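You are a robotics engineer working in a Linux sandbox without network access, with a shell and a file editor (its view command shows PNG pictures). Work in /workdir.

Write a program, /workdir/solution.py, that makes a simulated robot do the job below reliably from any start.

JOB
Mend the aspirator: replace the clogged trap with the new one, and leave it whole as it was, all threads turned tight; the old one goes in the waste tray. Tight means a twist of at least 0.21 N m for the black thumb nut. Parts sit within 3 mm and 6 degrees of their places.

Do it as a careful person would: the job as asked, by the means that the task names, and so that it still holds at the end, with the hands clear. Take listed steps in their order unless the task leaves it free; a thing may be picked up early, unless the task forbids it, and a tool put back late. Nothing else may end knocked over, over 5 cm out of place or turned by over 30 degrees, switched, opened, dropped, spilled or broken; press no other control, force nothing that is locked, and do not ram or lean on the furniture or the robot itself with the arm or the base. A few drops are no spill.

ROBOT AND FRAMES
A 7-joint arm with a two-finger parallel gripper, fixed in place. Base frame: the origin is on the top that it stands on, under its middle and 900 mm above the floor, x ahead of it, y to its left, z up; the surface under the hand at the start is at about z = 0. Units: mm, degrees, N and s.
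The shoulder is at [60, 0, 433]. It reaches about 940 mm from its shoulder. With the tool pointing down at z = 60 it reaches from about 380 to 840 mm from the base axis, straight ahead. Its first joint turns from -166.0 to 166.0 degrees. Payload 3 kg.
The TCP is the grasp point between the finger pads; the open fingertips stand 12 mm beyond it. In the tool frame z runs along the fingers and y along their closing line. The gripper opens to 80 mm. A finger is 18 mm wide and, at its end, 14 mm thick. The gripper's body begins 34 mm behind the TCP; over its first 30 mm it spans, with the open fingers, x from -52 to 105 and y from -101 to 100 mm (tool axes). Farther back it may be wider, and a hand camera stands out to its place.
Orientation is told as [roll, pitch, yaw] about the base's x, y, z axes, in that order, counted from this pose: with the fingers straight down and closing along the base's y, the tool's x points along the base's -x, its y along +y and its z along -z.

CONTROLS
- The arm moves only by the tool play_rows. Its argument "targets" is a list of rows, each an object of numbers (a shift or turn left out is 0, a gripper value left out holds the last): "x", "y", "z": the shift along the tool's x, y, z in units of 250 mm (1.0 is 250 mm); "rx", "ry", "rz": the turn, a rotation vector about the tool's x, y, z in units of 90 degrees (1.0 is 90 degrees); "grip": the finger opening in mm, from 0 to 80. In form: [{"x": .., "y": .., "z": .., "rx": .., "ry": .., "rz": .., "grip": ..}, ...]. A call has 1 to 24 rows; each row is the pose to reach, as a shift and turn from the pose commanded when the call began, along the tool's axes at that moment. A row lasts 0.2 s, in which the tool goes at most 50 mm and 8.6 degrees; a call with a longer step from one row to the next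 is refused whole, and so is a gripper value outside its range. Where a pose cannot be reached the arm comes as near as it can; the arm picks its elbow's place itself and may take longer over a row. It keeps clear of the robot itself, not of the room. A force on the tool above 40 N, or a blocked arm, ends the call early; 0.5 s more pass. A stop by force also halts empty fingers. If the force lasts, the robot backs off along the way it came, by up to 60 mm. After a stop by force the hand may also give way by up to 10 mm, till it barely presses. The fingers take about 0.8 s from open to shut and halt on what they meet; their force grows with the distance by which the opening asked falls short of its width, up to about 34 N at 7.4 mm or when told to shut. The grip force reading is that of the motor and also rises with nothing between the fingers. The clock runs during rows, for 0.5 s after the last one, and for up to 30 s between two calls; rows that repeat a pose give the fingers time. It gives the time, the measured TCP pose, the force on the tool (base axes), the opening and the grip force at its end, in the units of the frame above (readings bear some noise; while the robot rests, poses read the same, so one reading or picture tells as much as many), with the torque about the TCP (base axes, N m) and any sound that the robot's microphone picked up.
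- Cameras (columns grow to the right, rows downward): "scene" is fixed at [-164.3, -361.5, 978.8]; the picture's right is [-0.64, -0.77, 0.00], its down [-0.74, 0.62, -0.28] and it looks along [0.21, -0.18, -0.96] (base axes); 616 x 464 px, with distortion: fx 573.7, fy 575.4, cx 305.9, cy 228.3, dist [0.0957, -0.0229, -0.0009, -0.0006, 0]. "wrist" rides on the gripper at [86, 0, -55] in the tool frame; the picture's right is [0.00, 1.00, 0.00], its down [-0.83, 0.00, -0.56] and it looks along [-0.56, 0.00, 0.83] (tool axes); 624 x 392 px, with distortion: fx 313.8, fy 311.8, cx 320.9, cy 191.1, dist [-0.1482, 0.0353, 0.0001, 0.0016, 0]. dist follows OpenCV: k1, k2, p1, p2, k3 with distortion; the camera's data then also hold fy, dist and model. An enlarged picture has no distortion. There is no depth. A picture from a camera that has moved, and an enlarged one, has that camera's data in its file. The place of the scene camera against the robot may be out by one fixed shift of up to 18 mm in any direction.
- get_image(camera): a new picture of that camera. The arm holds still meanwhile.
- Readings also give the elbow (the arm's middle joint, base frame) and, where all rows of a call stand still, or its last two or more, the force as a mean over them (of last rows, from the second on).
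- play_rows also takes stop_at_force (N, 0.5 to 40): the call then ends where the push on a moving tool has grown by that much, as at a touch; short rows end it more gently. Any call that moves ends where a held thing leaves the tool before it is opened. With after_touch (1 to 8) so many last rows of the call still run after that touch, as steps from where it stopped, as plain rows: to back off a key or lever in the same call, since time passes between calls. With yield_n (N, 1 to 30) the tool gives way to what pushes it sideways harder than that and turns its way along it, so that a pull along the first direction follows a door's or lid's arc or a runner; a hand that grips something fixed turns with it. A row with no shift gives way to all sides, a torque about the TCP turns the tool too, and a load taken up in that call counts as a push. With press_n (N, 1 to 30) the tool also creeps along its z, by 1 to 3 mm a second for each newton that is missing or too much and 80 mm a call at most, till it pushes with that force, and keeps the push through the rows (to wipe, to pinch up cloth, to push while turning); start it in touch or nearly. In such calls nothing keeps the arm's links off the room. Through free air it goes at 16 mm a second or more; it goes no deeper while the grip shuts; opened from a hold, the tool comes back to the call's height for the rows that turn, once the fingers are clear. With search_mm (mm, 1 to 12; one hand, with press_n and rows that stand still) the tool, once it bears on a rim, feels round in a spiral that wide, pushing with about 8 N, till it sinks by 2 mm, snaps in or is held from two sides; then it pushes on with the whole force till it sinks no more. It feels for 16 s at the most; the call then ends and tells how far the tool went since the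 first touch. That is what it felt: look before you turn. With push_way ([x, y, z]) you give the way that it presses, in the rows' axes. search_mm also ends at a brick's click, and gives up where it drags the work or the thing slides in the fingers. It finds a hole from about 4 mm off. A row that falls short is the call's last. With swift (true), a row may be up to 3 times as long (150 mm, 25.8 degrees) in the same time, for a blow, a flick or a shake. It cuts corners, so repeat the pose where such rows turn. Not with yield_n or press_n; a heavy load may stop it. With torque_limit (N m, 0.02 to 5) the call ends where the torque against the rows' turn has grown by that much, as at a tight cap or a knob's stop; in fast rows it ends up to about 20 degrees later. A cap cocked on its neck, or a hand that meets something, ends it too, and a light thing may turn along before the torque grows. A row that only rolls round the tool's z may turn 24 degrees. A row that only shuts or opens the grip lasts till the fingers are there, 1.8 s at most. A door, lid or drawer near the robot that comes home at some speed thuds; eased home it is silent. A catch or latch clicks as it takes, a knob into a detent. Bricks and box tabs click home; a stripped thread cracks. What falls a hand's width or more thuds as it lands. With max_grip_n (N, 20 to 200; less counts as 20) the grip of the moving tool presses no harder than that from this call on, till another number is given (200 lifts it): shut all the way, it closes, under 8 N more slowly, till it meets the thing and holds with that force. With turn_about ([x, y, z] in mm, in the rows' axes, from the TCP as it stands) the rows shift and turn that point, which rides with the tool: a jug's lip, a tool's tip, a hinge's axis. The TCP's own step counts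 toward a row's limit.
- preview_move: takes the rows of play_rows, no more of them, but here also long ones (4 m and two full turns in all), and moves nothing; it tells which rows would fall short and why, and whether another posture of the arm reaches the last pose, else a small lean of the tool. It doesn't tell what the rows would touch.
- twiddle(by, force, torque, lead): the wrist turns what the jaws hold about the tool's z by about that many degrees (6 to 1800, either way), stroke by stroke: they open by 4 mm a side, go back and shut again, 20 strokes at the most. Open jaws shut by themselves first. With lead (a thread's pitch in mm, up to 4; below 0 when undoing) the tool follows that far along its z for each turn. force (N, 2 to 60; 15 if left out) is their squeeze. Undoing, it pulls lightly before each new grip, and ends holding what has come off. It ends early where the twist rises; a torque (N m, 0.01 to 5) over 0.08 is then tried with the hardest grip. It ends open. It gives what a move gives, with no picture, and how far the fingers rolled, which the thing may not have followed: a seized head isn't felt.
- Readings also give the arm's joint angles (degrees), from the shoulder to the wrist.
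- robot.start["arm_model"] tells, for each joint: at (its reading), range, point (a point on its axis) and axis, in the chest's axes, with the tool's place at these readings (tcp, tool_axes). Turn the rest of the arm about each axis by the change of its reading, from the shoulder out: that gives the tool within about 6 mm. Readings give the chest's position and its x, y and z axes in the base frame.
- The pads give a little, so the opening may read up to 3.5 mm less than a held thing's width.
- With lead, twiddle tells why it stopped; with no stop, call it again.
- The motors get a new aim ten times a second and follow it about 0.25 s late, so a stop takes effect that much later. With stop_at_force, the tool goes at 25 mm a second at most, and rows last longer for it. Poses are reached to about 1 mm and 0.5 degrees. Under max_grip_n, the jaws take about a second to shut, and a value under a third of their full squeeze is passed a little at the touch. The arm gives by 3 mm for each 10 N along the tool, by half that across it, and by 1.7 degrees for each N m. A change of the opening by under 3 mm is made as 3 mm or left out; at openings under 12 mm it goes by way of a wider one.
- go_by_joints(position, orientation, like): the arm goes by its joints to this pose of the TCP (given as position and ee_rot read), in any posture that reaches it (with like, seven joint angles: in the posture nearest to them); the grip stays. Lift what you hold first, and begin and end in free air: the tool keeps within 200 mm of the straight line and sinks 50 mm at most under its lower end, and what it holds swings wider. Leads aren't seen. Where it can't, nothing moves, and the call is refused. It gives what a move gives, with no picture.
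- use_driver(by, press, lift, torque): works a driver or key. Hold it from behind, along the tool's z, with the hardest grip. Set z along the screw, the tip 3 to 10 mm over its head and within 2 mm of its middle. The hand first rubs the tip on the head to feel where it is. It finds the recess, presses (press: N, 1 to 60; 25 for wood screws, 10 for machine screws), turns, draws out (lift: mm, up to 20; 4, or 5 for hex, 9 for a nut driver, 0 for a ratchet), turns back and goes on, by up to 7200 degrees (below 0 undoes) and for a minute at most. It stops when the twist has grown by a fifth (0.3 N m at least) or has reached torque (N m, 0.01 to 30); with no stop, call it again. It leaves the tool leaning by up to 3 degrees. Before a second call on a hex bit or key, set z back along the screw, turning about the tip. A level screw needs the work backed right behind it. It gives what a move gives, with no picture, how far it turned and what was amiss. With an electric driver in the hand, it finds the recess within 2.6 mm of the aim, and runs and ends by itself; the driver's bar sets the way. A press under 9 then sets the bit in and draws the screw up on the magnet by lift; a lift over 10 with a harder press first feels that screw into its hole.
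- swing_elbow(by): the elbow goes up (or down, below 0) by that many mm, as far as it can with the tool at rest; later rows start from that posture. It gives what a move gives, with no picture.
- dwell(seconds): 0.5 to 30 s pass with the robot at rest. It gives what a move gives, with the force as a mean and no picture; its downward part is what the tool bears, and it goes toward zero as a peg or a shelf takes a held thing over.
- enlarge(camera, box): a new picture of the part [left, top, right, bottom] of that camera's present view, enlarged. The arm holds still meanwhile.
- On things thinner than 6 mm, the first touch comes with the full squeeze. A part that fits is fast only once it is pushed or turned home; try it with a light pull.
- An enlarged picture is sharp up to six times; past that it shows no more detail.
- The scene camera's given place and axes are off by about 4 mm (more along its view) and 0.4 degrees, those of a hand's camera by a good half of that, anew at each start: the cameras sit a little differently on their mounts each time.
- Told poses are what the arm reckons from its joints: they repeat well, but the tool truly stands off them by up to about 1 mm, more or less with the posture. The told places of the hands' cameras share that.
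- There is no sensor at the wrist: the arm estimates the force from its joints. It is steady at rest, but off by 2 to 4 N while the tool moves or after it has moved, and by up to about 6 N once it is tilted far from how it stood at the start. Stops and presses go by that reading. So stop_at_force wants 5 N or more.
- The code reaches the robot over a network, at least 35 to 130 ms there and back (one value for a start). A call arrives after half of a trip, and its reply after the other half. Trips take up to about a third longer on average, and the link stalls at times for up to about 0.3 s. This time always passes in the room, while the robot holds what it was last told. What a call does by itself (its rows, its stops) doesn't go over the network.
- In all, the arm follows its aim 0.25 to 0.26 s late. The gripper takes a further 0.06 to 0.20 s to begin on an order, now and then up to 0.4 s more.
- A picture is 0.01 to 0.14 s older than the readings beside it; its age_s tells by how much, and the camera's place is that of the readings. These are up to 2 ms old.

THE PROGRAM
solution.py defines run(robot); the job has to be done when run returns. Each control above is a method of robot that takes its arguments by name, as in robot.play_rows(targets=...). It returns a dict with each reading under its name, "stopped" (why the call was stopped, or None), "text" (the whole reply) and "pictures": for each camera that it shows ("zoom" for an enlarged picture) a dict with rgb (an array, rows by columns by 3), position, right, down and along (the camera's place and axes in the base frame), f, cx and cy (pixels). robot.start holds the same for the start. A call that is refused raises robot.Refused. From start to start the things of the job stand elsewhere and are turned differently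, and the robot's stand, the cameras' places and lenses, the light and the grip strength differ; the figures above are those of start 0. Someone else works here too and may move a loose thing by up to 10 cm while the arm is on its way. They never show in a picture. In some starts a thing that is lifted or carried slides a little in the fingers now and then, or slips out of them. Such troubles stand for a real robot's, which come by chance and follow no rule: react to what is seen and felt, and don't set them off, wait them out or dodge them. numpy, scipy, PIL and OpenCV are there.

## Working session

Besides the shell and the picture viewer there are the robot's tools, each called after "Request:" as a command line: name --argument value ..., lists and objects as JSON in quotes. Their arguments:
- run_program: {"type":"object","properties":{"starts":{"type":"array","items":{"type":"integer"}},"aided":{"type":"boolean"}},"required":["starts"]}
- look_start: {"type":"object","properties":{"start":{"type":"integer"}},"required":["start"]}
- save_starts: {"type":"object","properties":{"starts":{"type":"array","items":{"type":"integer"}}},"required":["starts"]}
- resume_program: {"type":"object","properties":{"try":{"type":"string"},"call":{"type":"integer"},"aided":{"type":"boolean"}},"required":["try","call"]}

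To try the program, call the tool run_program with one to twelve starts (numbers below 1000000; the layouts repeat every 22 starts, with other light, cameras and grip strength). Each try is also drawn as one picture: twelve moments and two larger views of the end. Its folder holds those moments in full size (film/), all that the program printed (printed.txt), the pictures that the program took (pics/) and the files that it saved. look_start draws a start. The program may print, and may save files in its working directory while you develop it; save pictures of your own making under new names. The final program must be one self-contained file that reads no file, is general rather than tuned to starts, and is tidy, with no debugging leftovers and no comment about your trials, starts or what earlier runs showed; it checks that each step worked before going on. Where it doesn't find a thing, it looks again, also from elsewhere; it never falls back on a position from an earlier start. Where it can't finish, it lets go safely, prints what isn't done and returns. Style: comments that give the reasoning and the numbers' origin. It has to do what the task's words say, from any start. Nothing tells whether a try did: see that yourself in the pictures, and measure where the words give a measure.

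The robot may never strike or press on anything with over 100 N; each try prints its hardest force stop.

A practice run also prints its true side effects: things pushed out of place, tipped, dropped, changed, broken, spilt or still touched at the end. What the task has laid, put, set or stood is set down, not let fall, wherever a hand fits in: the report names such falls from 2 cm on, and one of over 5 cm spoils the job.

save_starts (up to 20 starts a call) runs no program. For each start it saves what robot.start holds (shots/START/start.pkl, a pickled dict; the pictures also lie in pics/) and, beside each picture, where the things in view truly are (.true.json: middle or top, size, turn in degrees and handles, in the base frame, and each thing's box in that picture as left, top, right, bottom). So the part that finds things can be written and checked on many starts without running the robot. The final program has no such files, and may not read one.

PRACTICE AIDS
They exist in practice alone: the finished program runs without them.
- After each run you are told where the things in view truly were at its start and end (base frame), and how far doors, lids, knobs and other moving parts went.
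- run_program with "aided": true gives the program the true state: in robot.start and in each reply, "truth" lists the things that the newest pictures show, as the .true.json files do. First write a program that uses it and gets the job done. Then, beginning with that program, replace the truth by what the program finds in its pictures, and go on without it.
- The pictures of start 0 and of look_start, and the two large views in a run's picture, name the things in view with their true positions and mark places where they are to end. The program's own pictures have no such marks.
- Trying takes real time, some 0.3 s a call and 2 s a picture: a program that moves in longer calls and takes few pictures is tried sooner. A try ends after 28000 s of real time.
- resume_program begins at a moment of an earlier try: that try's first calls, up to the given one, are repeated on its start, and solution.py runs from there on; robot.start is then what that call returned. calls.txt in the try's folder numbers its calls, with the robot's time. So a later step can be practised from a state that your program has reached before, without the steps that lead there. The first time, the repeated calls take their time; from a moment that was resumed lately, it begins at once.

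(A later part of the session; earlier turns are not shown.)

```bash
cd /workdir && cat src/a_head.py src/b_shapes.py
```

```text
"""Change the aspirator's trap.

The stack is taken apart (two thumb nuts, clamp bar, dome, baffle) and laid on the board, the
clogged trap is set in the waste tray, and the stack is rebuilt round the new trap in the order
of the leaflet. Every part is found by fitting its outline to pictures of the hand camera: where
it lies, how it sits in the fingers, and whether it is home. Units: mm, degrees, N.
"""
import cv2
import numpy as np
from scipy.optimize import least_squares
from scipy.spatial.transform import Rotation

UP = np.array([0.0, 0.0, 1.0])
GOLDEN = 137.5  # steps of this angle spread the points of a spiral evenly


class Mishap(Exception):
    """Something went wrong that another attempt may put right."""


class Trouble(Exception):
    """The job cannot go on."""


# ---------------------------------------------------------------------------------- geometry

def turn(vector):
    """The matrix of a rotation vector."""
    return Rotation.from_rotvec(vector, degrees=True).as_matrix()


def turn_vector(R):
    return Rotation.from_matrix(R).as_rotvec(degrees=True)


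def rot_y(angle):
    return turn([0.0, angle, 0.0])


def rot_z(angle):
    return turn(angle * UP)


def wrap(angle):
    return (angle + 180.0) % 360.0 - 180.0


def turn_onto(a, b):
    """The rotation vector that takes direction a to direction b the shortest way."""
    return unit(np.cross(a, b) + 1e-12) * angle_between(a, b)


def heading(v):
    return float(np.degrees(np.arctan2(v[1], v[0])))


def unit(v):
    return v / np.linalg.norm(v, axis=-1, keepdims=True)


def angle_between(a, b):
    return float(np.degrees(np.arccos(np.clip(unit(a) @ unit(b), -1, 1))))


def apart(a, b):
    """Distance seen from above."""
    return float(np.hypot(a[0] - b[0], a[1] - b[1]))


def at_height(p, z):
    return np.array([p[0], p[1], z], float)


def lattice(spans, step):
    """All combinations of whole steps within plus and minus each span."""
    axes = [np.arange(-int(s / step), int(s / step) + 1) * step for s in spans]
    return np.stack(np.meshgrid(*axes, indexing="ij"), axis=-1).reshape(-1, len(spans))


def outside_box(points, half):
    """Distance, seen from above, from a rectangle round the origin; below zero inside."""
    q = np.abs(points[..., :2]) - half
    return np.linalg.norm(np.maximum(q, 0), axis=-1) + np.minimum(q.max(axis=-1), 0)


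class Pose:
    """A frame: origin p, axes in the columns of R."""

    def __init__(self, p, R=np.eye(3)):
        self.p, self.R = np.array(p, float), np.array(R, float)

    def __matmul__(self, other):
        return Pose(self.to_world(other.p), self.R @ other.R)

    def inverse(self):
        return Pose(-self.R.T @ self.p, self.R.T)

    def to_world(self, points):
        return np.asarray(points, float) @ self.R.T + self.p

    def to_local(self, points):
        return (np.asarray(points, float) - self.p) @ self.R

    def shifted(self, by):
        return Pose(self.p + by, self.R)

    def raised(self, by):
        return self.shifted(by * UP)

    @property
    def yaw(self):
        return heading(self.R[:, 0])

    @property
    def tilt(self):
        return angle_between(self.R[:, 2], UP)


# ------------------------------------------------------------------------------------ shapes
# A shape has its origin in the middle of its foot. It gives its edges (outline), what it hides
# (contains), points inside it (body), points that it can rest on (hull) and its plan as a rounded
# rectangle (half, corner).

def circle(radius, z, count, centre=(0.0, 0.0), start=0.0, sweep=360.0):
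    """Points and tangents of a level circle or arc."""
    a = np.radians(start + (np.arange(count) + 0.5) * sweep / count)
    cos, sin, zero = np.cos(a), np.sin(a), np.zeros(count)
    return (np.stack([centre[0] + radius * cos, centre[1] + radius * sin, zero + z], axis=1),
            np.stack([-sin, cos, zero], axis=1))


def line(a, b, count):
    a, b = np.array(a, float), np.array(b, float)
    return a + ((np.arange(count) + 0.5) / count)[:, None] * (b - a), np.tile(unit(b - a), (count, 1))


def joined(curves):
    return np.vstack([c[0] for c in curves]), np.vstack([c[1] for c in curves])


def rounded_box(half, corner, z):
    """Points and tangents, some 4 mm apart, of a level rectangle with round corners."""
    x, y = np.array(half) - corner
    centres = np.array([[x, y, z], [-x, y, z], [-x, -y, z], [x, -y, z]])
    curves = []
    for k in range(4):
        a, b = centres[[k - 1, k]] + corner * rot_z(90 * k)[:, 0]
        curves.append(circle(corner, z, 5, centres[k], 90 * k, 90))
        if apart(a, b) > 4:
            curves.append(line(a, b, int(apart(a, b) / 4)))
    return joined(curves)


class Round:
    """A turned part: solid drums (radius, from z, to z), the circles (radius, z) that show, and the
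    tilts at which it comes to rest when it has toppled."""

    def __init__(self, drums, circles, toppled=(), bore=0.0):
        self.drums, self.circles, self.toppled, self.bore = drums, circles, toppled, bore
        self.radius = self.corner = max(d[0] for d in drums)
        self.half = np.array([self.radius, self.radius])
        self.height = max(d[2] for d in drums)
        self.body = np.vstack([circle(0.6 * r, (low + 3 * high) / 4, 8)[0] for r, low, high in drums])
        self.hull = np.vstack([circle(r, z, 24)[0] for r, *ends in drums for z in ends])

    def outline(self, eye):
        curves = [circle(r, z, int(24 + 1.2 * r)) for r, z in self.circles]
        for r, low, high in self.drums:
            distance = np.hypot(eye[0], eye[1])
            if high - low > 9 and distance > 1.5 * r:
                for side in (-1, 1):
                    a = np.arctan2(eye[1], eye[0]) + side * np.arccos(r / distance)
                    x, y = r * np.cos(a), r * np.sin(a)
                    curves.append(line((x, y, low + 1), (x, y, high - 2), int((high - low) / 3)))
        return joined(curves)

    def contains(self, points):
        r, z = np.hypot(points[..., 0], points[..., 1]), points[..., 2]
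        return np.any([(r < radius - 0.4) & (z > low + 0.3) & (z < high - 0.3)
                       for radius, low, high in self.drums], axis=0) & (r >= self.bore)


class Bar:
    """The clamp bar, with round ends and a hole for each stud."""
    half, corner, radius, height = np.array([68.0, 12.0]), 12.0, 68.0, 10.0
    body = lattice([40, 0, 0], 10) + 5 * UP
    hull = rounded_box(half, corner, 0.0)[0]

    def outline(self, eye):
        face = self.height if eye[2] > 0 else 0.0
        return joined([rounded_box(self.half, self.corner, z) for z in (0.0, self.height)]
                      + [circle(4.8, face, 24, (side * STUD_X, 0)) for side in (-1, 1)])

    def contains(self, points):
        return ((outside_box(points, self.half - self.corner) < self.corner - 0.4)
                & (np.abs(points[..., 2] - 5) < 4.7))


class Tray:
    """The waste tray; only its rim is looked for."""
    half, corner, radius, height = np.array([50.0, 65.0]), 14.0, 80.0, 28.0
    body = lattice([30, 45, 0], 15) + 15 * UP

    def outline(self, eye):
        return joined([rounded_box(self.half - wall, self.corner - wall, self.height) for wall in (0, 3)])

    def contains(self, points):
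        return np.zeros(points.shape[:-1], bool)


class Group:
    """Shapes, each with its offset, that are looked for as one."""

    def __init__(self, members):
        self.members = [(shape, np.array(offset, float)) for shape, offset in members]
        self.radius = max(shape.radius for shape, _ in members)
        self.height = 0.0

    def outline(self, eye):
        curves = [(shape.outline(eye - offset), offset) for shape, offset in self.members]
        return joined([(points + offset, tangents) for (points, tangents), offset in curves])

    def contains(self, points):
        return np.any([shape.contains(points - offset) for shape, offset in self.members], axis=0)


# The kit's measures. The board's frame has its origin at z = 0 under the housing's axis, x along
# the studs toward the tray and y toward the leaflet.
BOARD_TOP, BOARD_HALF = 8.0, np.array([310.0, 135.0])
BASE_TOP, BASE_MIDDLE, BASE_HALF = 54.0, np.array([0.0, 7.5, 0.0]), np.array([92.0, 70.5])
TRAY_PLACE, TRAY_FLOOR = np.array([225.0, 50.0, BOARD_TOP]), 4.0
STUD_X, STUD_TIP, HOUSING_RIM = 54.0, 153.3, 99.5
BAR_SEAT, NUT_SEAT = 131.0, 141.0
LEAD, THREAD_START = 1.25, 148.7  # a nut whose foot is at this height just meets the thread

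NUT = Round([(14.8, 5.2, 16), (9, 0, 5.2)],
            [(14.53, 16), (4.31, 16), (14.8, 5.2), (9.1, 0.4), (4.31, 0)], toppled=(90, 180))
DOME = Round([(29, 0, 28)], [(28.9, 27.1), (29, 0.7)])
BAFFLE = Round([(23, 0, 8.6), (29, 8.6, 11.5), (13, 11.5, 31)],
               [(28.95, 11.5), (28.95, 8.6), (13, 30.1), (13, 12.7)], toppled=(129,))
TRAP = Round([(20, 0, 4), (22, 4, 30), (6.5, 0, 63)],
             [(21.7, 30.2), (17.9, 30), (22.1, 4.3), (5.5, 63)], toppled=(90,))
HOUSING = Round([(28.5, BASE_TOP, HOUSING_RIM)], [], bore=23.9)
BAR, TRAY = Bar(), Tray()
CLAMP = Group([(BAR, (0, 0, BAR_SEAT)), (NUT, (-STUD_X, 0, NUT_SEAT)), (NUT, (STUD_X, 0, NUT_SEAT))])
```

```bash
cd /workdir && cat src/d_arm.py src/e_space.py
```

```text
# --------------------------------------------------------------------------------------- arm

DOWN = np.diag([-1.0, 1.0, -1.0])  # the tool's axes at roll, pitch and yaw 0
SHOULDER = np.array([60.0, 0.0, 433.0])
UPPER_ARM, FOREARM, WRIST_BACK, WRIST_ASIDE = 326.6, 392.8, 207.0, 88.0  # from the arm's model
# Shoulder to wrist. The elbow's stops are at 201 and 719; under about 250 the arm evades the
# near one by swinging its elbow over.
SPAN_MIN, SPAN_MAX = 250.0, 700.0
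# The tool's yaw, counted from the arm's azimuth: the last joint's range less 14 degrees.
ROLL_MIN, ROLL_MAX = -105.0, 195.0
PITCH_MAX = 44  # here the gripper's body comes as low as the fingertips


def azimuth(p):
    return heading(p - SHOULDER)


def attitude(yaw, pitch=0.0):
    """The tool pointing down, then pitched about the line along which the fingers close."""
    return rot_z(yaw) @ rot_y(pitch) @ DOWN


def yaw_and_tilt(tool):
    """The tool's yaw, unwrapped as the last joint has it, and the rotation vector that tilts it."""
    tilt = turn_onto(UP, -tool.R[:, 2])
    yaw = heading((turn(-tilt) @ tool.R @ DOWN)[:, 0])
    middle = azimuth(tool.p) + (ROLL_MIN + ROLL_MAX) / 2
    return middle + wrap(yaw - middle), tilt


def wrist_span(tool):
    flange = tool.p - WRIST_BACK * tool.R[:, 2] - SHOULDER
    along = flange @ tool.R[:, 2]
    return float(np.hypot(np.sqrt(max(flange @ flange - along ** 2, 0)) - WRIST_ASIDE, along))


def reachable(tool):
    """A lean out of the arm's plane calls for wider margins, since it is not modelled."""
    yaw, tilt = yaw_and_tilt(tool)
    margin = 1.5 * abs(tilt @ rot_z(azimuth(tool.p))[:, 0])
    return (SPAN_MIN + 2 * margin <= wrist_span(tool) <= SPAN_MAX
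            and ROLL_MIN + margin <= yaw - azimuth(tool.p) <= ROLL_MAX - margin
            and plain_posture(tool)[5] > -18)  # the sixth joint's stop is at -33


def strain(points):
    """How far places lie outside the ring in which the upright tool can go from the table up to the
    height of the stack without leaning."""
    reach = np.linalg.norm((points - SHOULDER)[..., :2], axis=-1)
    return np.maximum(np.maximum(325 - reach, reach - 740), 0)


def swung(pose, vector, about):
    """The pose turned by a rotation vector about a point."""
    return Pose(about + turn(vector) @ (pose.p - about), turn(vector) @ pose.R)


def leaned(tool, about=None):
    """The pose, leaned in the arm's plane as little as brings the wrist within reach."""
    axis = rot_z(azimuth(tool.p))[:, 1] * (1 if wrist_span(tool) < SPAN_MIN else -1)
    for angle in np.arange(0, 50, 0.5):
        trial = swung(tool, angle * axis, tool.p if about is None else about)
        if SPAN_MIN <= wrist_span(trial) <= SPAN_MAX:
            break
    return trial


def plain_posture(tool):
    """Joint angles with the elbow up in the arm's plane. The bent links add 14.6 degrees at the
    shoulder and 26.8 at the elbow."""
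    yaw, tilt = yaw_and_tilt(tool)
    plane = rot_z(azimuth(tool.p))
    lean = float(tilt @ plane[:, 1])
    wrist = plane.T @ (tool.p - SHOULDER) + rot_y(lean) @ [-WRIST_ASIDE, 0, WRIST_BACK]

    def corner(a, b, opposite):
        return np.degrees(np.arccos(np.clip((a * a + b * b - opposite ** 2) / (2 * a * b), -1, 1)))

    span = np.linalg.norm(wrist)
    shoulder = angle_between(wrist, UP) - corner(UPPER_ARM, span, FOREARM) - 14.6
    elbow = 180 + 26.8 - corner(UPPER_ARM, FOREARM, span)
    return [azimuth(tool.p), float(shoulder), 0.0, float(elbow), 0.0,
            float(180 - shoulder - elbow + lean), azimuth(tool.p) - yaw]


class Arm:
    """Moves and pictures. tool is the measured pose; aim is the commanded one, from which the
    robot counts its rows."""

    def __init__(self, robot):
        self.robot = robot
        self.least_width = None  # while something is held: under this the jaws have lost it
        self.mount, self.screens, self.cast = np.zeros(6), [], 1.0
        self.note(robot.start)
        self.aim = self.tool
        self.lens = robot.start["pictures"]["wrist"]
        self.lens_in_tool = self.tool.inverse() @ View(self.lens).camera

    def note(self, reply):
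        self.reply, self.width = reply, reply["width"]
        turned = Rotation.from_euler("xyz", reply["ee_rot"], degrees=True).as_matrix()
        self.tool = Pose(reply["position"], turned @ DOWN)

    def check_hold(self):
        if self.least_width is not None and self.width < self.least_width:
            self.least_width = None
            raise Mishap("it slipped out of the fingers")

    def is_near(self, pose, distance, angle):
        return (np.linalg.norm(self.tool.p - pose.p) < distance
                and np.linalg.norm(turn_vector(self.tool.R @ pose.R.T)) < angle)

    def send(self, rows, end, **options):
        """Play rows that end at the pose end. Tells whether a touch that was felt for ended them."""
        self.note(self.robot.play_rows(targets=rows, **options))
        stopped = self.reply["stopped"] or ""
        fell_short = any(key.startswith("out of reach") for key in self.reply)
        if not stopped and not fell_short:
            self.aim = end
        elif "on the row" in stopped and np.linalg.norm(end.p - self.aim.p) > 0.1:
            way = unit(end.p - self.aim.p)
            self.aim = self.aim.shifted(way * ((self.tool.p - self.aim.p) @ way))
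        else:
            self.aim = self.tool
        self.check_hold()
        if stopped and ("left the tool" in stopped or not {"stop_at_force", "search_mm"} & options.keys()):
            raise Mishap(stopped)
        if fell_short and not self.is_near(end, 5, 10):
            raise Mishap("the arm fell short")
        return bool(stopped)

    def play(self, poses, opening=None, **options):
        for first in range(0, len(poses), 18):  # 18 rows of 8 degrees stay under half a turn
            batch, rows = poses[first:first + 18], []
            for pose in batch:
                step = self.aim.inverse() @ pose
                values = np.r_[step.p / 250, turn_vector(step.R) / 90]
                rows.append(dict(zip(("x", "y", "z", "rx", "ry", "rz"), values.round(6).tolist())))
            if opening is not None:
                rows[0]["grip"] = float(opening)
            if self.send(rows, batch[-1], **options):
                return True
        return False

    def move(self, goal, step=40.0, opening=None, **options):
        """Go straight to a pose in rows of at most step mm, leaning where the reach calls for it."""
        start = self.aim
        (yaw0, tilt0), (yaw1, tilt1) = yaw_and_tilt(start), yaw_and_tilt(goal)
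        count = int(max(np.linalg.norm(goal.p - start.p) / step, abs(yaw1 - yaw0) / 8)) + 1
        for count in range(count, count + 40):
            poses = [leaned(Pose(start.p + t * (goal.p - start.p),
                                 turn(tilt0 + t * (tilt1 - tilt0)) @ attitude(yaw0 + t * (yaw1 - yaw0))))
                     for t in np.arange(1, count + 1) / count]
            if all(np.linalg.norm(turn_vector(a.R.T @ b.R)) < 8.3 for a, b in zip([start] + poses, poses)):
                break
        return self.play(poses, opening, **options)

    def rise(self, by, **options):
        return self.move(self.aim.raised(by), **options)

    def travel(self, goal, height, opening=None):
        """Up to a height, over, and down to the goal, feeling for anything unforeseen."""
        if apart(self.aim.p, goal.p) > 15 or angle_between(self.aim.R[:, 0], goal.R[:, 0]) > 15:
            if self.aim.p[2] < height - 1:
                self.rise(height - self.aim.p[2])
            self.raise_elbow()
            self.move(Pose(at_height(goal.p, max(height, goal.p[2])), goal.R), opening=opening)
            self.raise_elbow()
        if opening is not None and abs(self.width - opening) > 3:
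            self.grip(opening)
        if goal.p[2] < min(self.aim.p[2], height) - 1:
            if self.move(goal, step=20, stop_at_force=15):
                raise Mishap("something is in the way")
        elif np.linalg.norm(self.aim.p - goal.p) > 0.01:
            self.move(goal)

    def raise_elbow(self):
        """Rolls of the tool make the elbow drift aside, as the third joint shows. On a way toward the
        base, that would drive the first joint to its stop. One swing takes back some 15 degrees."""
        for _ in range(3):
            if abs(self.reply["joint angles"][2]) > 25:
                self.note(self.robot.swing_elbow(by=100))
                self.aim = self.tool
                self.check_hold()

    def unwind(self, place):
        """If the elbow is far aside, go up by the joints, and on to a place in the plain posture."""
        if abs(self.reply["joint angles"][2]) < 50:
            return
        above = leaned(Pose(at_height(self.tool.p, place[2]), attitude(azimuth(self.tool.p))))
        for goal in (above, Pose(place, attitude(azimuth(place)))):
            angles = Rotation.from_matrix(goal.R @ DOWN).as_euler("xyz", degrees=True)
            self.note(self.robot.go_by_joints(position=goal.p.tolist(), orientation=angles.tolist(),
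                                              like=plain_posture(goal)))
            self.aim = self.tool
            self.check_hold()

    def settle(self, goal):
        """Reach a pose to 0.4 mm. The joints stick by about 1 mm, so the tool closes in on a
        shrinking spiral. What error is then left is one in the aim as reckoned here."""
        self.move(goal, step=15)
        for _ in range(3):
            self.play([goal.shifted(rot_z(GOLDEN * k)[:, 0] * 0.3 * (6 - k)) for k in range(7)])
            error, twist = self.tool.p - goal.p, turn_vector(self.tool.R @ goal.R.T)
            if np.linalg.norm(error * [1, 1, 0.5]) < 0.4 and np.linalg.norm(twist) < 0.5:
                return
            if not self.is_near(goal, 8, 5):
                self.aim = self.tool
                raise Mishap("the arm did not get there")
            self.aim = Pose(goal.p + 0.6 * error, turn(0.6 * twist) @ goal.R)
        self.move(goal)

    def grip(self, opening, **options):
        self.send([{"grip": float(opening)}], self.aim, **options)

    def roll(self, angle, opening=None, **options):
        """Set the jaws, then turn about the tool's axis, anticlockwise as seen from above."""
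        count = int(np.ceil(abs(angle) / 23.9))
        rows = [] if opening is None else [{"grip": float(opening)}]
        rows += [{"rz": -angle / 90 * k / count} for k in range(1, count + 1)]
        self.send(rows, self.aim @ Pose(np.zeros(3), rot_z(-angle)), **options)

    def hand_view(self, picture):
        return View(picture, self.mount, (self.tool, self.width), self.screens, self.cast)

    def look(self):
        return self.hand_view(self.robot.get_image(camera="wrist")["pictures"]["wrist"])

    def zoom(self, shape, pose, margin):
        """An enlarged picture of where a shape is expected, with margin mm round it."""
        view = View(self.lens)
        view.camera = self.tool @ self.lens_in_tool
        points = pose.to_world(shape.outline(pose.to_local(view.camera.p))[0])
        pixels = np.clip(view.project(points), 0, view.size)
        low, high = pixels.min(axis=0), pixels.max(axis=0)
        share = np.max((high - low + 2 * margin * view.scale(points.mean(axis=0))) / view.size)
        half = np.clip(share, 1 / 6, 0.99) * view.size / 2  # sharp up to six times
        middle = np.clip((low + high) / 2, half, view.size - half)
        box = [int(v) for v in np.r_[middle - half, middle + half]]
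        return self.hand_view(self.robot.enlarge(camera="wrist", box=box)["pictures"]["zoom"])

# ------------------------------------------------------------------------------- parts, room

class Part:
    """A loose thing. seat is the height of its foot in the stack; hold is the TCP's height over
    its foot when it is gripped, and width what the jaws then read. entry is how far over its seat
    it first meets the stack."""

    def __init__(self, name, shape, colour, seat=0.0, hold=0.0, width=0.0, entry=0.0, stud=0.0):
        self.name, self.shape, self.colour = name, shape, colour
        self.place, self.hold, self.width, self.entry = np.array([stud, 0.0, seat]), hold, width, entry
        self.opening = min(width + 18, 80.0)
        self.pose = None     # where it was last seen
        self.in_hand = None  # its pose in the tool's frame, while it is held
        self.last_grasp = None  # the tool's pose when it was last let go
        self.failed_grasps = []
        self.fallen = False  # it left the fingers in the air or askew, and may lie any way up


class Block:
    """Something to keep clear of: a rounded rectangle, solid up to the height top."""

    def __init__(self, pose, half, corner, top):
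        self.pose, self.core, self.corner, self.top = pose, np.array(half) - corner, corner, top

    def distance(self, points):
        """Heights are known about three times as well as places, and count so much more."""
        beside = outside_box(self.pose.to_local(points), self.core) - self.corner
        return np.maximum(beside, 3 * (points[..., 2] - self.top))


def block_of(part):
    pose, shape = part.pose, part.shape
    if pose.tilt < 10:
        return Block(pose, shape.half, shape.corner, pose.p[2] + shape.height)
    hull = pose.to_world(shape.hull)
    low, high = hull.min(axis=0), hull.max(axis=0)
    return Block(Pose((low + high) / 2), (high - low)[:2] / 2, 0, high[2])


def tower_blocks(board):
    """What rises from the aspirator's base: the studs, the housing and the hose."""
    return [Block(board @ Pose([-STUD_X, 0, 0]), [12, 12], 12, STUD_TIP),
            Block(board @ Pose([STUD_X, 0, 0]), [12, 12], 12, STUD_TIP),
            Block(board, [30, 30], 30, HOUSING_RIM),
            Block(board @ Pose([0, 30, 0]), [12, 30], 12, 90)]


def fixed_blocks(board):
    base = Block(board @ Pose(BASE_MIDDLE - [0, 5, 0]), BASE_HALF + [0, 5], 5, BASE_TOP)  # with its dial
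    own_stand = Block(Pose([-50, 0, 0]), [200, 240], 0, 100)
    return [base, own_stand] + tower_blocks(board)


def clearance(points, board, blocks):
    """The least distance of each set of points from the blocks and from the leaflet, whose foot is
    at least 155 mm behind the housing and which leans back by 0.4 of its height."""
    local = board.to_local(points)
    leaflet = 155 + 0.4 * local[..., 2] - local[..., 1]
    return np.min([leaflet] + [block.distance(points) for block in blocks], axis=0).min(axis=-1)


def hand_points(opening):
    """What needs room, in the tool's frame: the undersides of fingers, body and camera, the camera's
    line of sight and, for when the hand leans, the wrist."""
    fingers = [(x, side * (opening / 2 + out), z) for x in (-10, 10) for side in (-1, 1)
               for out, z in ((0, 12), (14, 12), (26, -10))]
    body = lattice([52, 104, 0], 13) - 34 * UP
    camera = lattice([25, 25, 0], 12.5) + [80, 0, -38]
    sight = line([15, 0, 8], [85, 0, -60], 10)[0]
    wrist = [circle(54, z, 20)[0] for z in range(-60, -280, -25)]
    return np.vstack([fingers, body, camera, sight, *wrist])


def sag(R):
    """How far the hand, turned so, reaches under the TCP."""
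    return float(-(hand_points(40) @ R[2]).min())
```

```bash
cd /workdir && sed -n 1,380p src/f_job.py
```

```text
# --------------------------------------------------------------------------------------- job

CLEAR_HEIGHT = NUT_SEAT + NUT.height + 22  # what travels keeps above this
# The share of an outline that has to lie on edges: to find a thing, and to confirm it at a known place.
GOOD_FIT, FAIR_FIT = 0.5, 0.35
# A stroke is 11 rows of 24 degrees, in the middle of the last joint's range.
STROKE, STROKE_START = 262.0, -86.0
TIGHT = 0.36  # N m: the 0.21 asked for and twice the noise of a reading


class Job:
    def __init__(self, robot):
        self.robot, self.arm = robot, Arm(robot)
        self.board = None
        self.held = None
        self.shunned = []  # places where the held part could not be set down
        self.nuts = [Part("thumb nut", NUT, "black", NUT_SEAT, 15, 28, STUD_TIP - THREAD_START, side * STUD_X)
                     for side in (-1, 1)]
        # The holds keep the fingertips 1.5 to 4 mm over whatever lies under them in the stack.
        self.bar = Part("clamp bar", BAR, "grey", BAR_SEAT, 13.5, 23.2, STUD_TIP - BAR_SEAT)
        self.dome = Part("dome", DOME, "grey", 103, 21, 57.6, 20)
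        self.baffle = Part("baffle", BAFFLE, "blue", 91, 28, 25, 9)
        self.old_trap = Part("clogged trap", TRAP, "brown", 54.5, 61.5, 12, 45)
        self.new_trap = Part("new trap", TRAP, "yellow", 54.5, 61.5, 12, 45)
        self.tray = Part("waste tray", TRAY, "red")
        self.dome.opening = 80.0
        self.things = [*self.nuts, self.bar, self.dome, self.baffle, self.old_trap, self.new_trap, self.tray]
        self.steps = [("find the aspirator, the tray and the new trap", self.find_kit)]
        for part in (*self.nuts, self.bar, self.dome, self.baffle):
            self.add_step(f"take off the {part.name}", part, self.park)
        self.steps.append(("put the clogged trap in the tray", self.dispose))
        for part in (self.new_trap, self.baffle, self.dome, self.bar):
            self.add_step(f"fit the {part.name}", part, self.fit_in)
        for nut in self.nuts:
            self.add_step("screw on the thumb nut", nut, self.screw_on)
        self.steps.append(("tighten the thumb nuts", self.tighten_both))
        self.steps.append(("see that the clogged trap is still in the tray", self.dispose))

    def add_step(self, text, part, deliver):
        def step():
            if self.held is not part:
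                self.take(part)
            deliver(part)
        self.steps.append((text, step))

    def do(self):
        """Each step is tried until it works, backing off after a mishap."""
        while self.steps:
            for attempt in range(8):
                try:
                    if attempt:
                        self.back_off()
                    self.steps[0][1]()
                    break
                except (Mishap, self.robot.Refused) as mishap:
                    print(f"Trying again to {self.steps[0][0]}: {mishap}")
            else:
                raise Trouble("it went wrong eight times")
            self.steps.pop(0)

    def back_off(self):
        if self.arm.least_width is None:
            if self.held is not None:
                part, self.held = self.held, None
                part.pose, part.fallen = self.landing(part), part is not self.bar
            self.arm.grip(min(self.arm.width + 10, 80))
        self.arm.rise(max(0.0, self.travel_height() - self.arm.aim.p[2]), step=20)
        self.arm.unwind(at_height(self.board.p, 330))

    def withdraw(self):
        """Set down what is still held, on the board or else where it came from, and take the hand away."""
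        def put_back(part):
            self.lower_onto(part, part.pose, self.along_bar())
            self.let_go(part)

        for put_away in (self.park, put_back):
            try:
                if self.held is not None:
                    self.back_off()
                if self.held is not None:
                    put_away(self.held)
                self.back_off()
                self.arm.rise(max(0.0, 280 - self.arm.aim.p[2]))
                return
            except (Mishap, Trouble, self.robot.Refused) as problem:
                print(f"While withdrawing: {problem}")

    # ---- where things are

    def seat(self, part):
        return self.board @ Pose(part.place)

    def in_stack(self, part):
        pose = part.pose
        return pose is not None and pose.p[2] > BASE_TOP - 10 and apart(pose.p, self.seat(part).p) < 15

    def level_under(self, p):
        """The height of what carries a thing that lies about here."""
        local, tray = self.board.to_local(p), self.tray.pose
        if self.in_stack(self.bar) and p[2] > BAR_SEAT and outside_box(local, BAR.half) < 0:
            return NUT_SEAT
        if outside_box(local - BASE_MIDDLE, BASE_HALF) < 0:
            return BASE_TOP
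        if tray is not None and apart(p, tray.p) < TRAY.radius and outside_box(tray.to_local(p), TRAY.half) < 0:
            return tray.p[2] + TRAY_FLOOR
        return BOARD_TOP if outside_box(local, BOARD_HALF) < 0 else 0.0

    def landing(self, part):
        """Where to look first for a part that has left the fingers."""
        pose, seat = self.arm.tool @ part.in_hand, self.seat(part)
        if apart(pose.p, seat.p) < 15:
            return seat
        return Pose(at_height(pose.p, self.level_under(pose.p)), rot_z(pose.yaw))

    def lying_about(self, but=None):
        return [thing for thing in self.things
                if thing.pose is not None and not self.in_stack(thing) and thing not in (but, self.held)]

    def blocks(self, but=None):
        return fixed_blocks(self.board) + [block_of(thing) for thing in self.things
                                           if thing.pose is not None and thing not in (but, self.held)]

    def travel_height(self, *goals):
        hand = max(sag(pose.R) for pose in (self.arm.aim, *goals))
        return CLEAR_HEIGHT + (hand if self.held is None else max(hand, self.held.hold))

    def go(self, goal, opening=None):
        self.arm.travel(goal, self.travel_height(goal), opening)

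    def along_bar(self):
        """The yaw at which the hand fits between the studs, with the camera on the robot's side."""
        away = abs(wrap(self.board.yaw - azimuth(self.board.p))) < 90
        return self.board.yaw + (0 if away else 180)

    def find_kit(self):
        self.find_aspirator()
        self.calibrate()
        for part in (*self.nuts, self.bar, self.dome, self.baffle, self.old_trap):
            part.pose = self.seat(part)
        for thing in (self.new_trap, self.tray):
            self.search_for(thing)

    def find_aspirator(self):
        """The fixed camera tells roughly where it is; the hand camera has to confirm it. The arm
        may hide it from the fixed camera, so it moves aside for further looks."""
        for swing in (0, 35, -70, 105):
            if swing:
                side = azimuth(self.arm.aim.p) + swing
                side = float(np.clip(side, -120, 120))
                self.arm.move(Pose(at_height(SHOULDER, 450) + 450 * rot_z(side)[:, 0], attitude(side)))
            scene = View(self.robot.get_image(camera="scene")["pictures"]["scene"])
            self.board, score = max(find_board(scene), find_board(self.arm.look()), key=lambda f: f[1])
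            if score < 1.2:  # true finds score 1.6 to 2.3
                continue
            self.arm.travel(Pose(at_height(self.board.p, 290), attitude(self.along_bar())), 330, 80)
            view = self.arm.look()
            self.board, quality = fit(view, CLAMP, self.board, self.board,
                                      [45, 45, 0, 0, 0, 7], [5, 5, 0, 0, 0, 3], 2.5)
            if quality > 0.4:
                self.arm.cast *= colour_cast(view, self.board)
                return
        raise Trouble("the aspirator is not to be seen")

    def calibrate(self):
        """The hand camera sits some mm off its told place. Seen from several places and sides,
        the nuts give its true mount and the board's frame together."""
        sights = []
        for roll, aside, height in ((0, 0, 280), (-86, 40, 235), (0, 60, 235), (0, -60, 235),
                                    (88, -40, 235), (176, 0, 235)):
            yaw = azimuth(self.board.p) + roll
            self.arm.move(Pose(at_height(self.board.p, height) + aside * rot_z(yaw)[:, 1], attitude(yaw)))
            for nut in self.nuts:
                guess = self.seat(nut)
                view = self.arm.zoom(NUT, guess, 12)
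                pose, quality = fit(view, NUT, guess, guess, [9, 9, 0, 0, 0, 0], [3, 3, 3, 0, 0, 0])
                if quality > GOOD_FIT:
                    sights.append((view, nut.place + NUT.height * UP, view.project(pose.p + NUT.height * UP)))
        if len(sights) < 9:
            raise Mishap("the nuts were not seen clearly")

        def frame(values):
            return Pose([*values[6:8], 0], rot_z(values[8]))

        def misfit(values):
            errors = [values[:3] / 2.5, values[3:6] / 0.25]  # the mount's stated errors
            for view, top, pixel in sights:
                view.set_mount(values[:6])
                point = frame(values).to_world(top)
                errors.append((view.project(point) - pixel) / view.scale(point) / 0.2)
            return np.concatenate(errors)

        values = least_squares(misfit, np.r_[np.zeros(6), self.board.p[:2], self.board.yaw],
                               loss="soft_l1", f_scale=2).x
        self.arm.mount, self.board = values[:6], frame(values)
        self.arm.screens = [(HOUSING, self.board)]

    def scan(self, view, thing, around, radius, ruled_out=()):
        """The best (quality, pose) of a thing standing within radius of a point, in a wide picture.
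        The search goes by tiles, since the outline changes with the angle of view. What has fallen
        may also be on the aspirator."""
        shape, turns = thing.shape, not isinstance(thing.shape, Round)
        others = [other for other in self.lying_about(thing) if self.tray not in (thing, other)]
        levels = (BOARD_TOP, BASE_TOP, NUT_SEAT)[:1 + thing.fallen * (2 if shape is NUT else 1)]
        taken = [other.pose.p for other in others] + list(ruled_out)

        def possible(p):
            """Not in the air, not inside something else, and not something else seen at another depth."""
            return (abs(self.level_under(p) - p[2]) < 10
                    and all(block.distance(p) > shape.half.min() - 12 for block in tower_blocks(self.board))
                    and all(block_of(other).distance(p) > shape.half.min() - 3 for other in others)
                    and all(apart(view.project(p), view.project(q)) > 20 * view.scale(p) for q in taken))

        finds = []
        for offset in lattice([radius, radius, 0], 70):
            middle = around + self.board.R @ offset
            local = self.board.to_local(middle)
            for level in levels if outside_box(local - BASE_MIDDLE, BASE_HALF) < 36 else levels[:1]:
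                tile = Pose(at_height(middle, level), self.board.R)
                if outside_box(local, BOARD_HALF) < 100 and view.shows(view.project(tile.p), -30):
                    finds += [(score * colour_match(view, shape, pose, thing.colour), pose)
                              for score, pose in search(view, shape, tile, tile, [36, 36, 0, 0, 0, 90 * turns], 3.0)
                              if possible(pose.p)]
        best = (0.0, None)
        for _, pose in sorted(finds, key=lambda f: -f[0])[:3]:
            if thing is not self.tray:  # along the line of sight to the level that it is over
                sight = pose.p + shape.height / 2 * UP - view.camera.p
                pose = pose.shifted(sight * (self.level_under(pose.p) - pose.p[2]) / sight[2])
            pose, quality = fit(view, shape, pose, pose, [3, 3, 0, 0, 0, 3 * turns], [3, 3, 0, 0, 0, 3 * turns], 1.5)
            quality *= ramp(colour_match(view, shape, pose, thing.colour), 0.2, 0.6)
            best = max(best, (quality, pose), key=lambda f: f[0])
        return best

    def search_for(self, thing, ruled_out=()):
        """Look over the board, from its front and then from its ends, nearest places first."""
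        last = TRAY_PLACE if thing is self.tray else -TRAY_PLACE
        last = last if thing.pose is None else self.board.to_local(thing.pose.p)
        places = sorted((-170, 0, 170), key=lambda x: abs(x - last[0]))
        for turned, y in ((90, -20), (0, 0), (180, 0)):
            for x in places:
                p = self.board.to_world([x, y, 270])
                yaw = yaw_and_tilt(Pose(p, attitude(self.board.yaw + turned)))[0]
                yaw = np.clip(yaw, azimuth(p) + ROLL_MIN, azimuth(p) + ROLL_MAX)
                self.go(Pose(p, attitude(yaw)), 80 if self.held is None else None)
                quality, pose = self.scan(self.arm.look(), thing, p, 210, ruled_out)
                if 0 < quality <= GOOD_FIT and thing.fallen:
                    quality, pose = self.see_fallen(thing, pose)
                if quality > GOOD_FIT:
                    thing.pose = pose
                    return
        raise Trouble(f"the {thing.name} is not to be seen within reach")

    def glance(self):
        """Someone may have moved something: check what lies near the hand."""
        view = self.arm.look()
        for thing in self.lying_about():
            if apart(thing.pose.p, self.arm.tool.p) > 250 or thing is self.old_trap or thing.fallen:
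                continue
            quality = fit(view, thing.shape, thing.pose, thing.pose, [3, 3, 0, 0, 0, 0], [3, 3, 0, 0, 0, 0], 1.5)[1]
            if quality < GOOD_FIT:
                quality, pose = self.scan(view, thing, thing.pose.p, 70)
                if quality > GOOD_FIT + 0.1:
                    thing.pose = pose

    def see(self, part, span, enough=GOOD_FIT):
        """A close look at a part that lies about, within span mm of where it was. Returns its pose,
        or None."""
        spin = 0 if isinstance(part.shape, Round) else 1
        view = self.arm.zoom(part.shape, part.pose, span + 3)
        pose, quality = fit(view, part.shape, part.pose, Pose(part.pose.p), [span, span, 0, 0, 0, 0.6 * span * spin],
                            [3, 3, 0.3, 0, 0, 3 * spin], 1.0)
        return pose if quality > enough else None

    def see_fallen(self, part, guess):
        """The (quality, pose) of a part that may lie any way up near a guess."""
        middle = guess.to_world(part.shape.height / 2 * UP)
        around = at_height(middle, self.level_under(middle))
        view = self.arm.zoom(part.shape, Pose(around), 35)
        pose, quality = fit_fallen(view, part.shape, around, 25)
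        return quality * ramp(colour_match(view, part.shape, pose, part.colour), 0.2, 0.6), pose

    def see_in_stack(self, part, low=0.0, high=9.0):
        """A close look at a part from low to high mm over its seat. As a rule it is centred and
        level there, and only its height is in question. Returns its pose, or None."""
        seat, spin = self.seat(part), part is self.bar
        enough = FAIR_FIT if part is self.bar else GOOD_FIT  # steel on white has faint edges
        guess, span = seat.raised((low + high) / 2), (high - low) / 2
        view = self.arm.zoom(part.shape, guess, span + 3)
        pose, quality = fit(view, part.shape, guess, guess, [1, 1, span, 0, 0, 0], [0.3, 0.3, 3, 0, 0, spin], 1.0)
        if quality > enough:
            if part in self.nuts and pose.p[2] < THREAD_START and 1.2 < apart(pose.p, seat.p) < 4:
                self.board = self.board.shifted(at_height(pose.p - seat.p, 0))  # the aspirator has slid
            return self.seat(part).raised(pose.p[2] - seat.p[2])
        guess = seat.raised(min(part.entry, 20) / 2 + 5)
        pose, quality = fit(self.arm.zoom(part.shape, guess, 24), part.shape, guess, guess,
                            [8, 8, 14, 15, 15, 0], [3, 3, 3, 3, 3, spin], 2.0)
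        return pose if quality > enough + 0.1 else None

    def is_home(self, part, pose):
        """A low reading is no fault: a part's edges may be mistaken for those just under them."""
        return pose.p[2] < part.place[2] + 2.5 and pose.tilt < 3 and apart(pose.p, self.seat(part).p) < 2

    # ---- taking

    def grasp_for(self, part):
        """The tool's pose to grip a part: in the stack along the bar; elsewhere across the part's axis
        and as nearly along it as reach and room allow and, if that does as well, as it was let go.
        None if the hand does not fit."""
        p, axis = part.pose.to_world(part.hold * UP), part.pose.R[:, 2]
        if self.in_stack(part):
            return Pose(p, attitude(self.along_bar()))
        lying = abs(axis[2]) < 0.98
        first = heading(axis) if lying else part.pose.yaw
        wanted = self.arm.aim if part.last_grasp is None else part.last_grasp
        blocks, hand, floor = self.blocks(part), hand_points(part.opening), lowest(part.shape, part.pose)
        best = (-np.inf, None)
        for yaw in first + np.arange(0, 360, 180 if lying or part is self.bar else 10):
            for pitch in range(-PITCH_MAX, PITCH_MAX + 1, 4):
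                R = attitude(yaw, pitch)
                tool = Pose(at_height(p, max(p[2], floor + 1.5 + sag(R))), R)
                if tool.p[2] > max(p[2] + 3, floor + 17) or not reachable(tool):  # the pads would miss it
                    continue
                room = min(clearance(tool.to_world(hand), self.board, blocks), 10)
                failed = sum(np.linalg.norm(turn_vector(R.T @ bad.R)) < 25 for bad in part.failed_grasps)
                merit = (2 * room + 50 * min(room - 1, 0) - 100 * failed - angle_between(-R[:, 2], axis)
                         - 0.6 * np.sqrt(angle_between(R[:, 1], wanted.R[:, 1])))
                if room > -4 and merit > best[0]:  # a last resort: the fingers feel their way down
                    best = (merit, tool)
        return best[1]

    def locate(self, part):
        """Hover over a part and see just how it lies; if it is gone, search for it. Returns the grasp."""
        ruled_out = []
        for attempt in range(4):
            tool = self.grasp_for(part)
            if tool is not None:
                self.go(tool.raised(75), part.opening)
                if self.in_stack(part):
                    pose = self.see_in_stack(part)
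                elif part.fallen:
                    quality, pose = self.see_fallen(part, part.pose)
                    pose = pose if quality > GOOD_FIT else None
                else:
                    pose = self.see(part, 12)
                if pose is not None:
                    home = self.in_stack(part) and self.is_home(part, pose)
                    part.pose, part.last_grasp = self.seat(part) if home else pose, tool
                    return self.grasp_for(part)
            if attempt:  # what the search found is not the part, or not to be had
                ruled_out.append(part.pose.p)
            self.search_for(part, ruled_out)
        raise Mishap(f"the {part.name} is not seen from close by")

    def take(self, part):
        tool = self.locate(part)
        if tool is None:
            raise Mishap(f"there is no room for the hand at the {part.name}")
        arm, stacked = self.arm, self.in_stack(part)
        if stacked and part in self.nuts and part.pose.p[2] < THREAD_START + 2:
            return self.unscrew(part)
        over = block_of(part).top - tool.p[2] + 18  # the fingertips some 6 mm over its top
        part.failed_grasps.append(tool)
        self.go(tool.raised(over))
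        arm.settle(tool.raised(over))
        if not stacked:
            pose = self.see(part, 5, FAIR_FIT)
            if pose is None or apart(pose.p, part.pose.p) > 2:
                part.failed_grasps.pop()
                raise Mishap(f"the {part.name} has moved")
        if arm.move(tool, step=4, stop_at_force=9):
            raise Mishap("the fingers met something")
        arm.settle(tool)
        self.close_on(part)
        part.failed_grasps.clear()
        if arm.rise(part.entry + 8 if stacked else 20, step=5, stop_at_force=20):
            raise Mishap(f"the {part.name} is stuck")

    def close_on(self, part):
        self.arm.grip(0, max_grip_n=200)
        if abs(self.arm.width - part.width) > 3:
```

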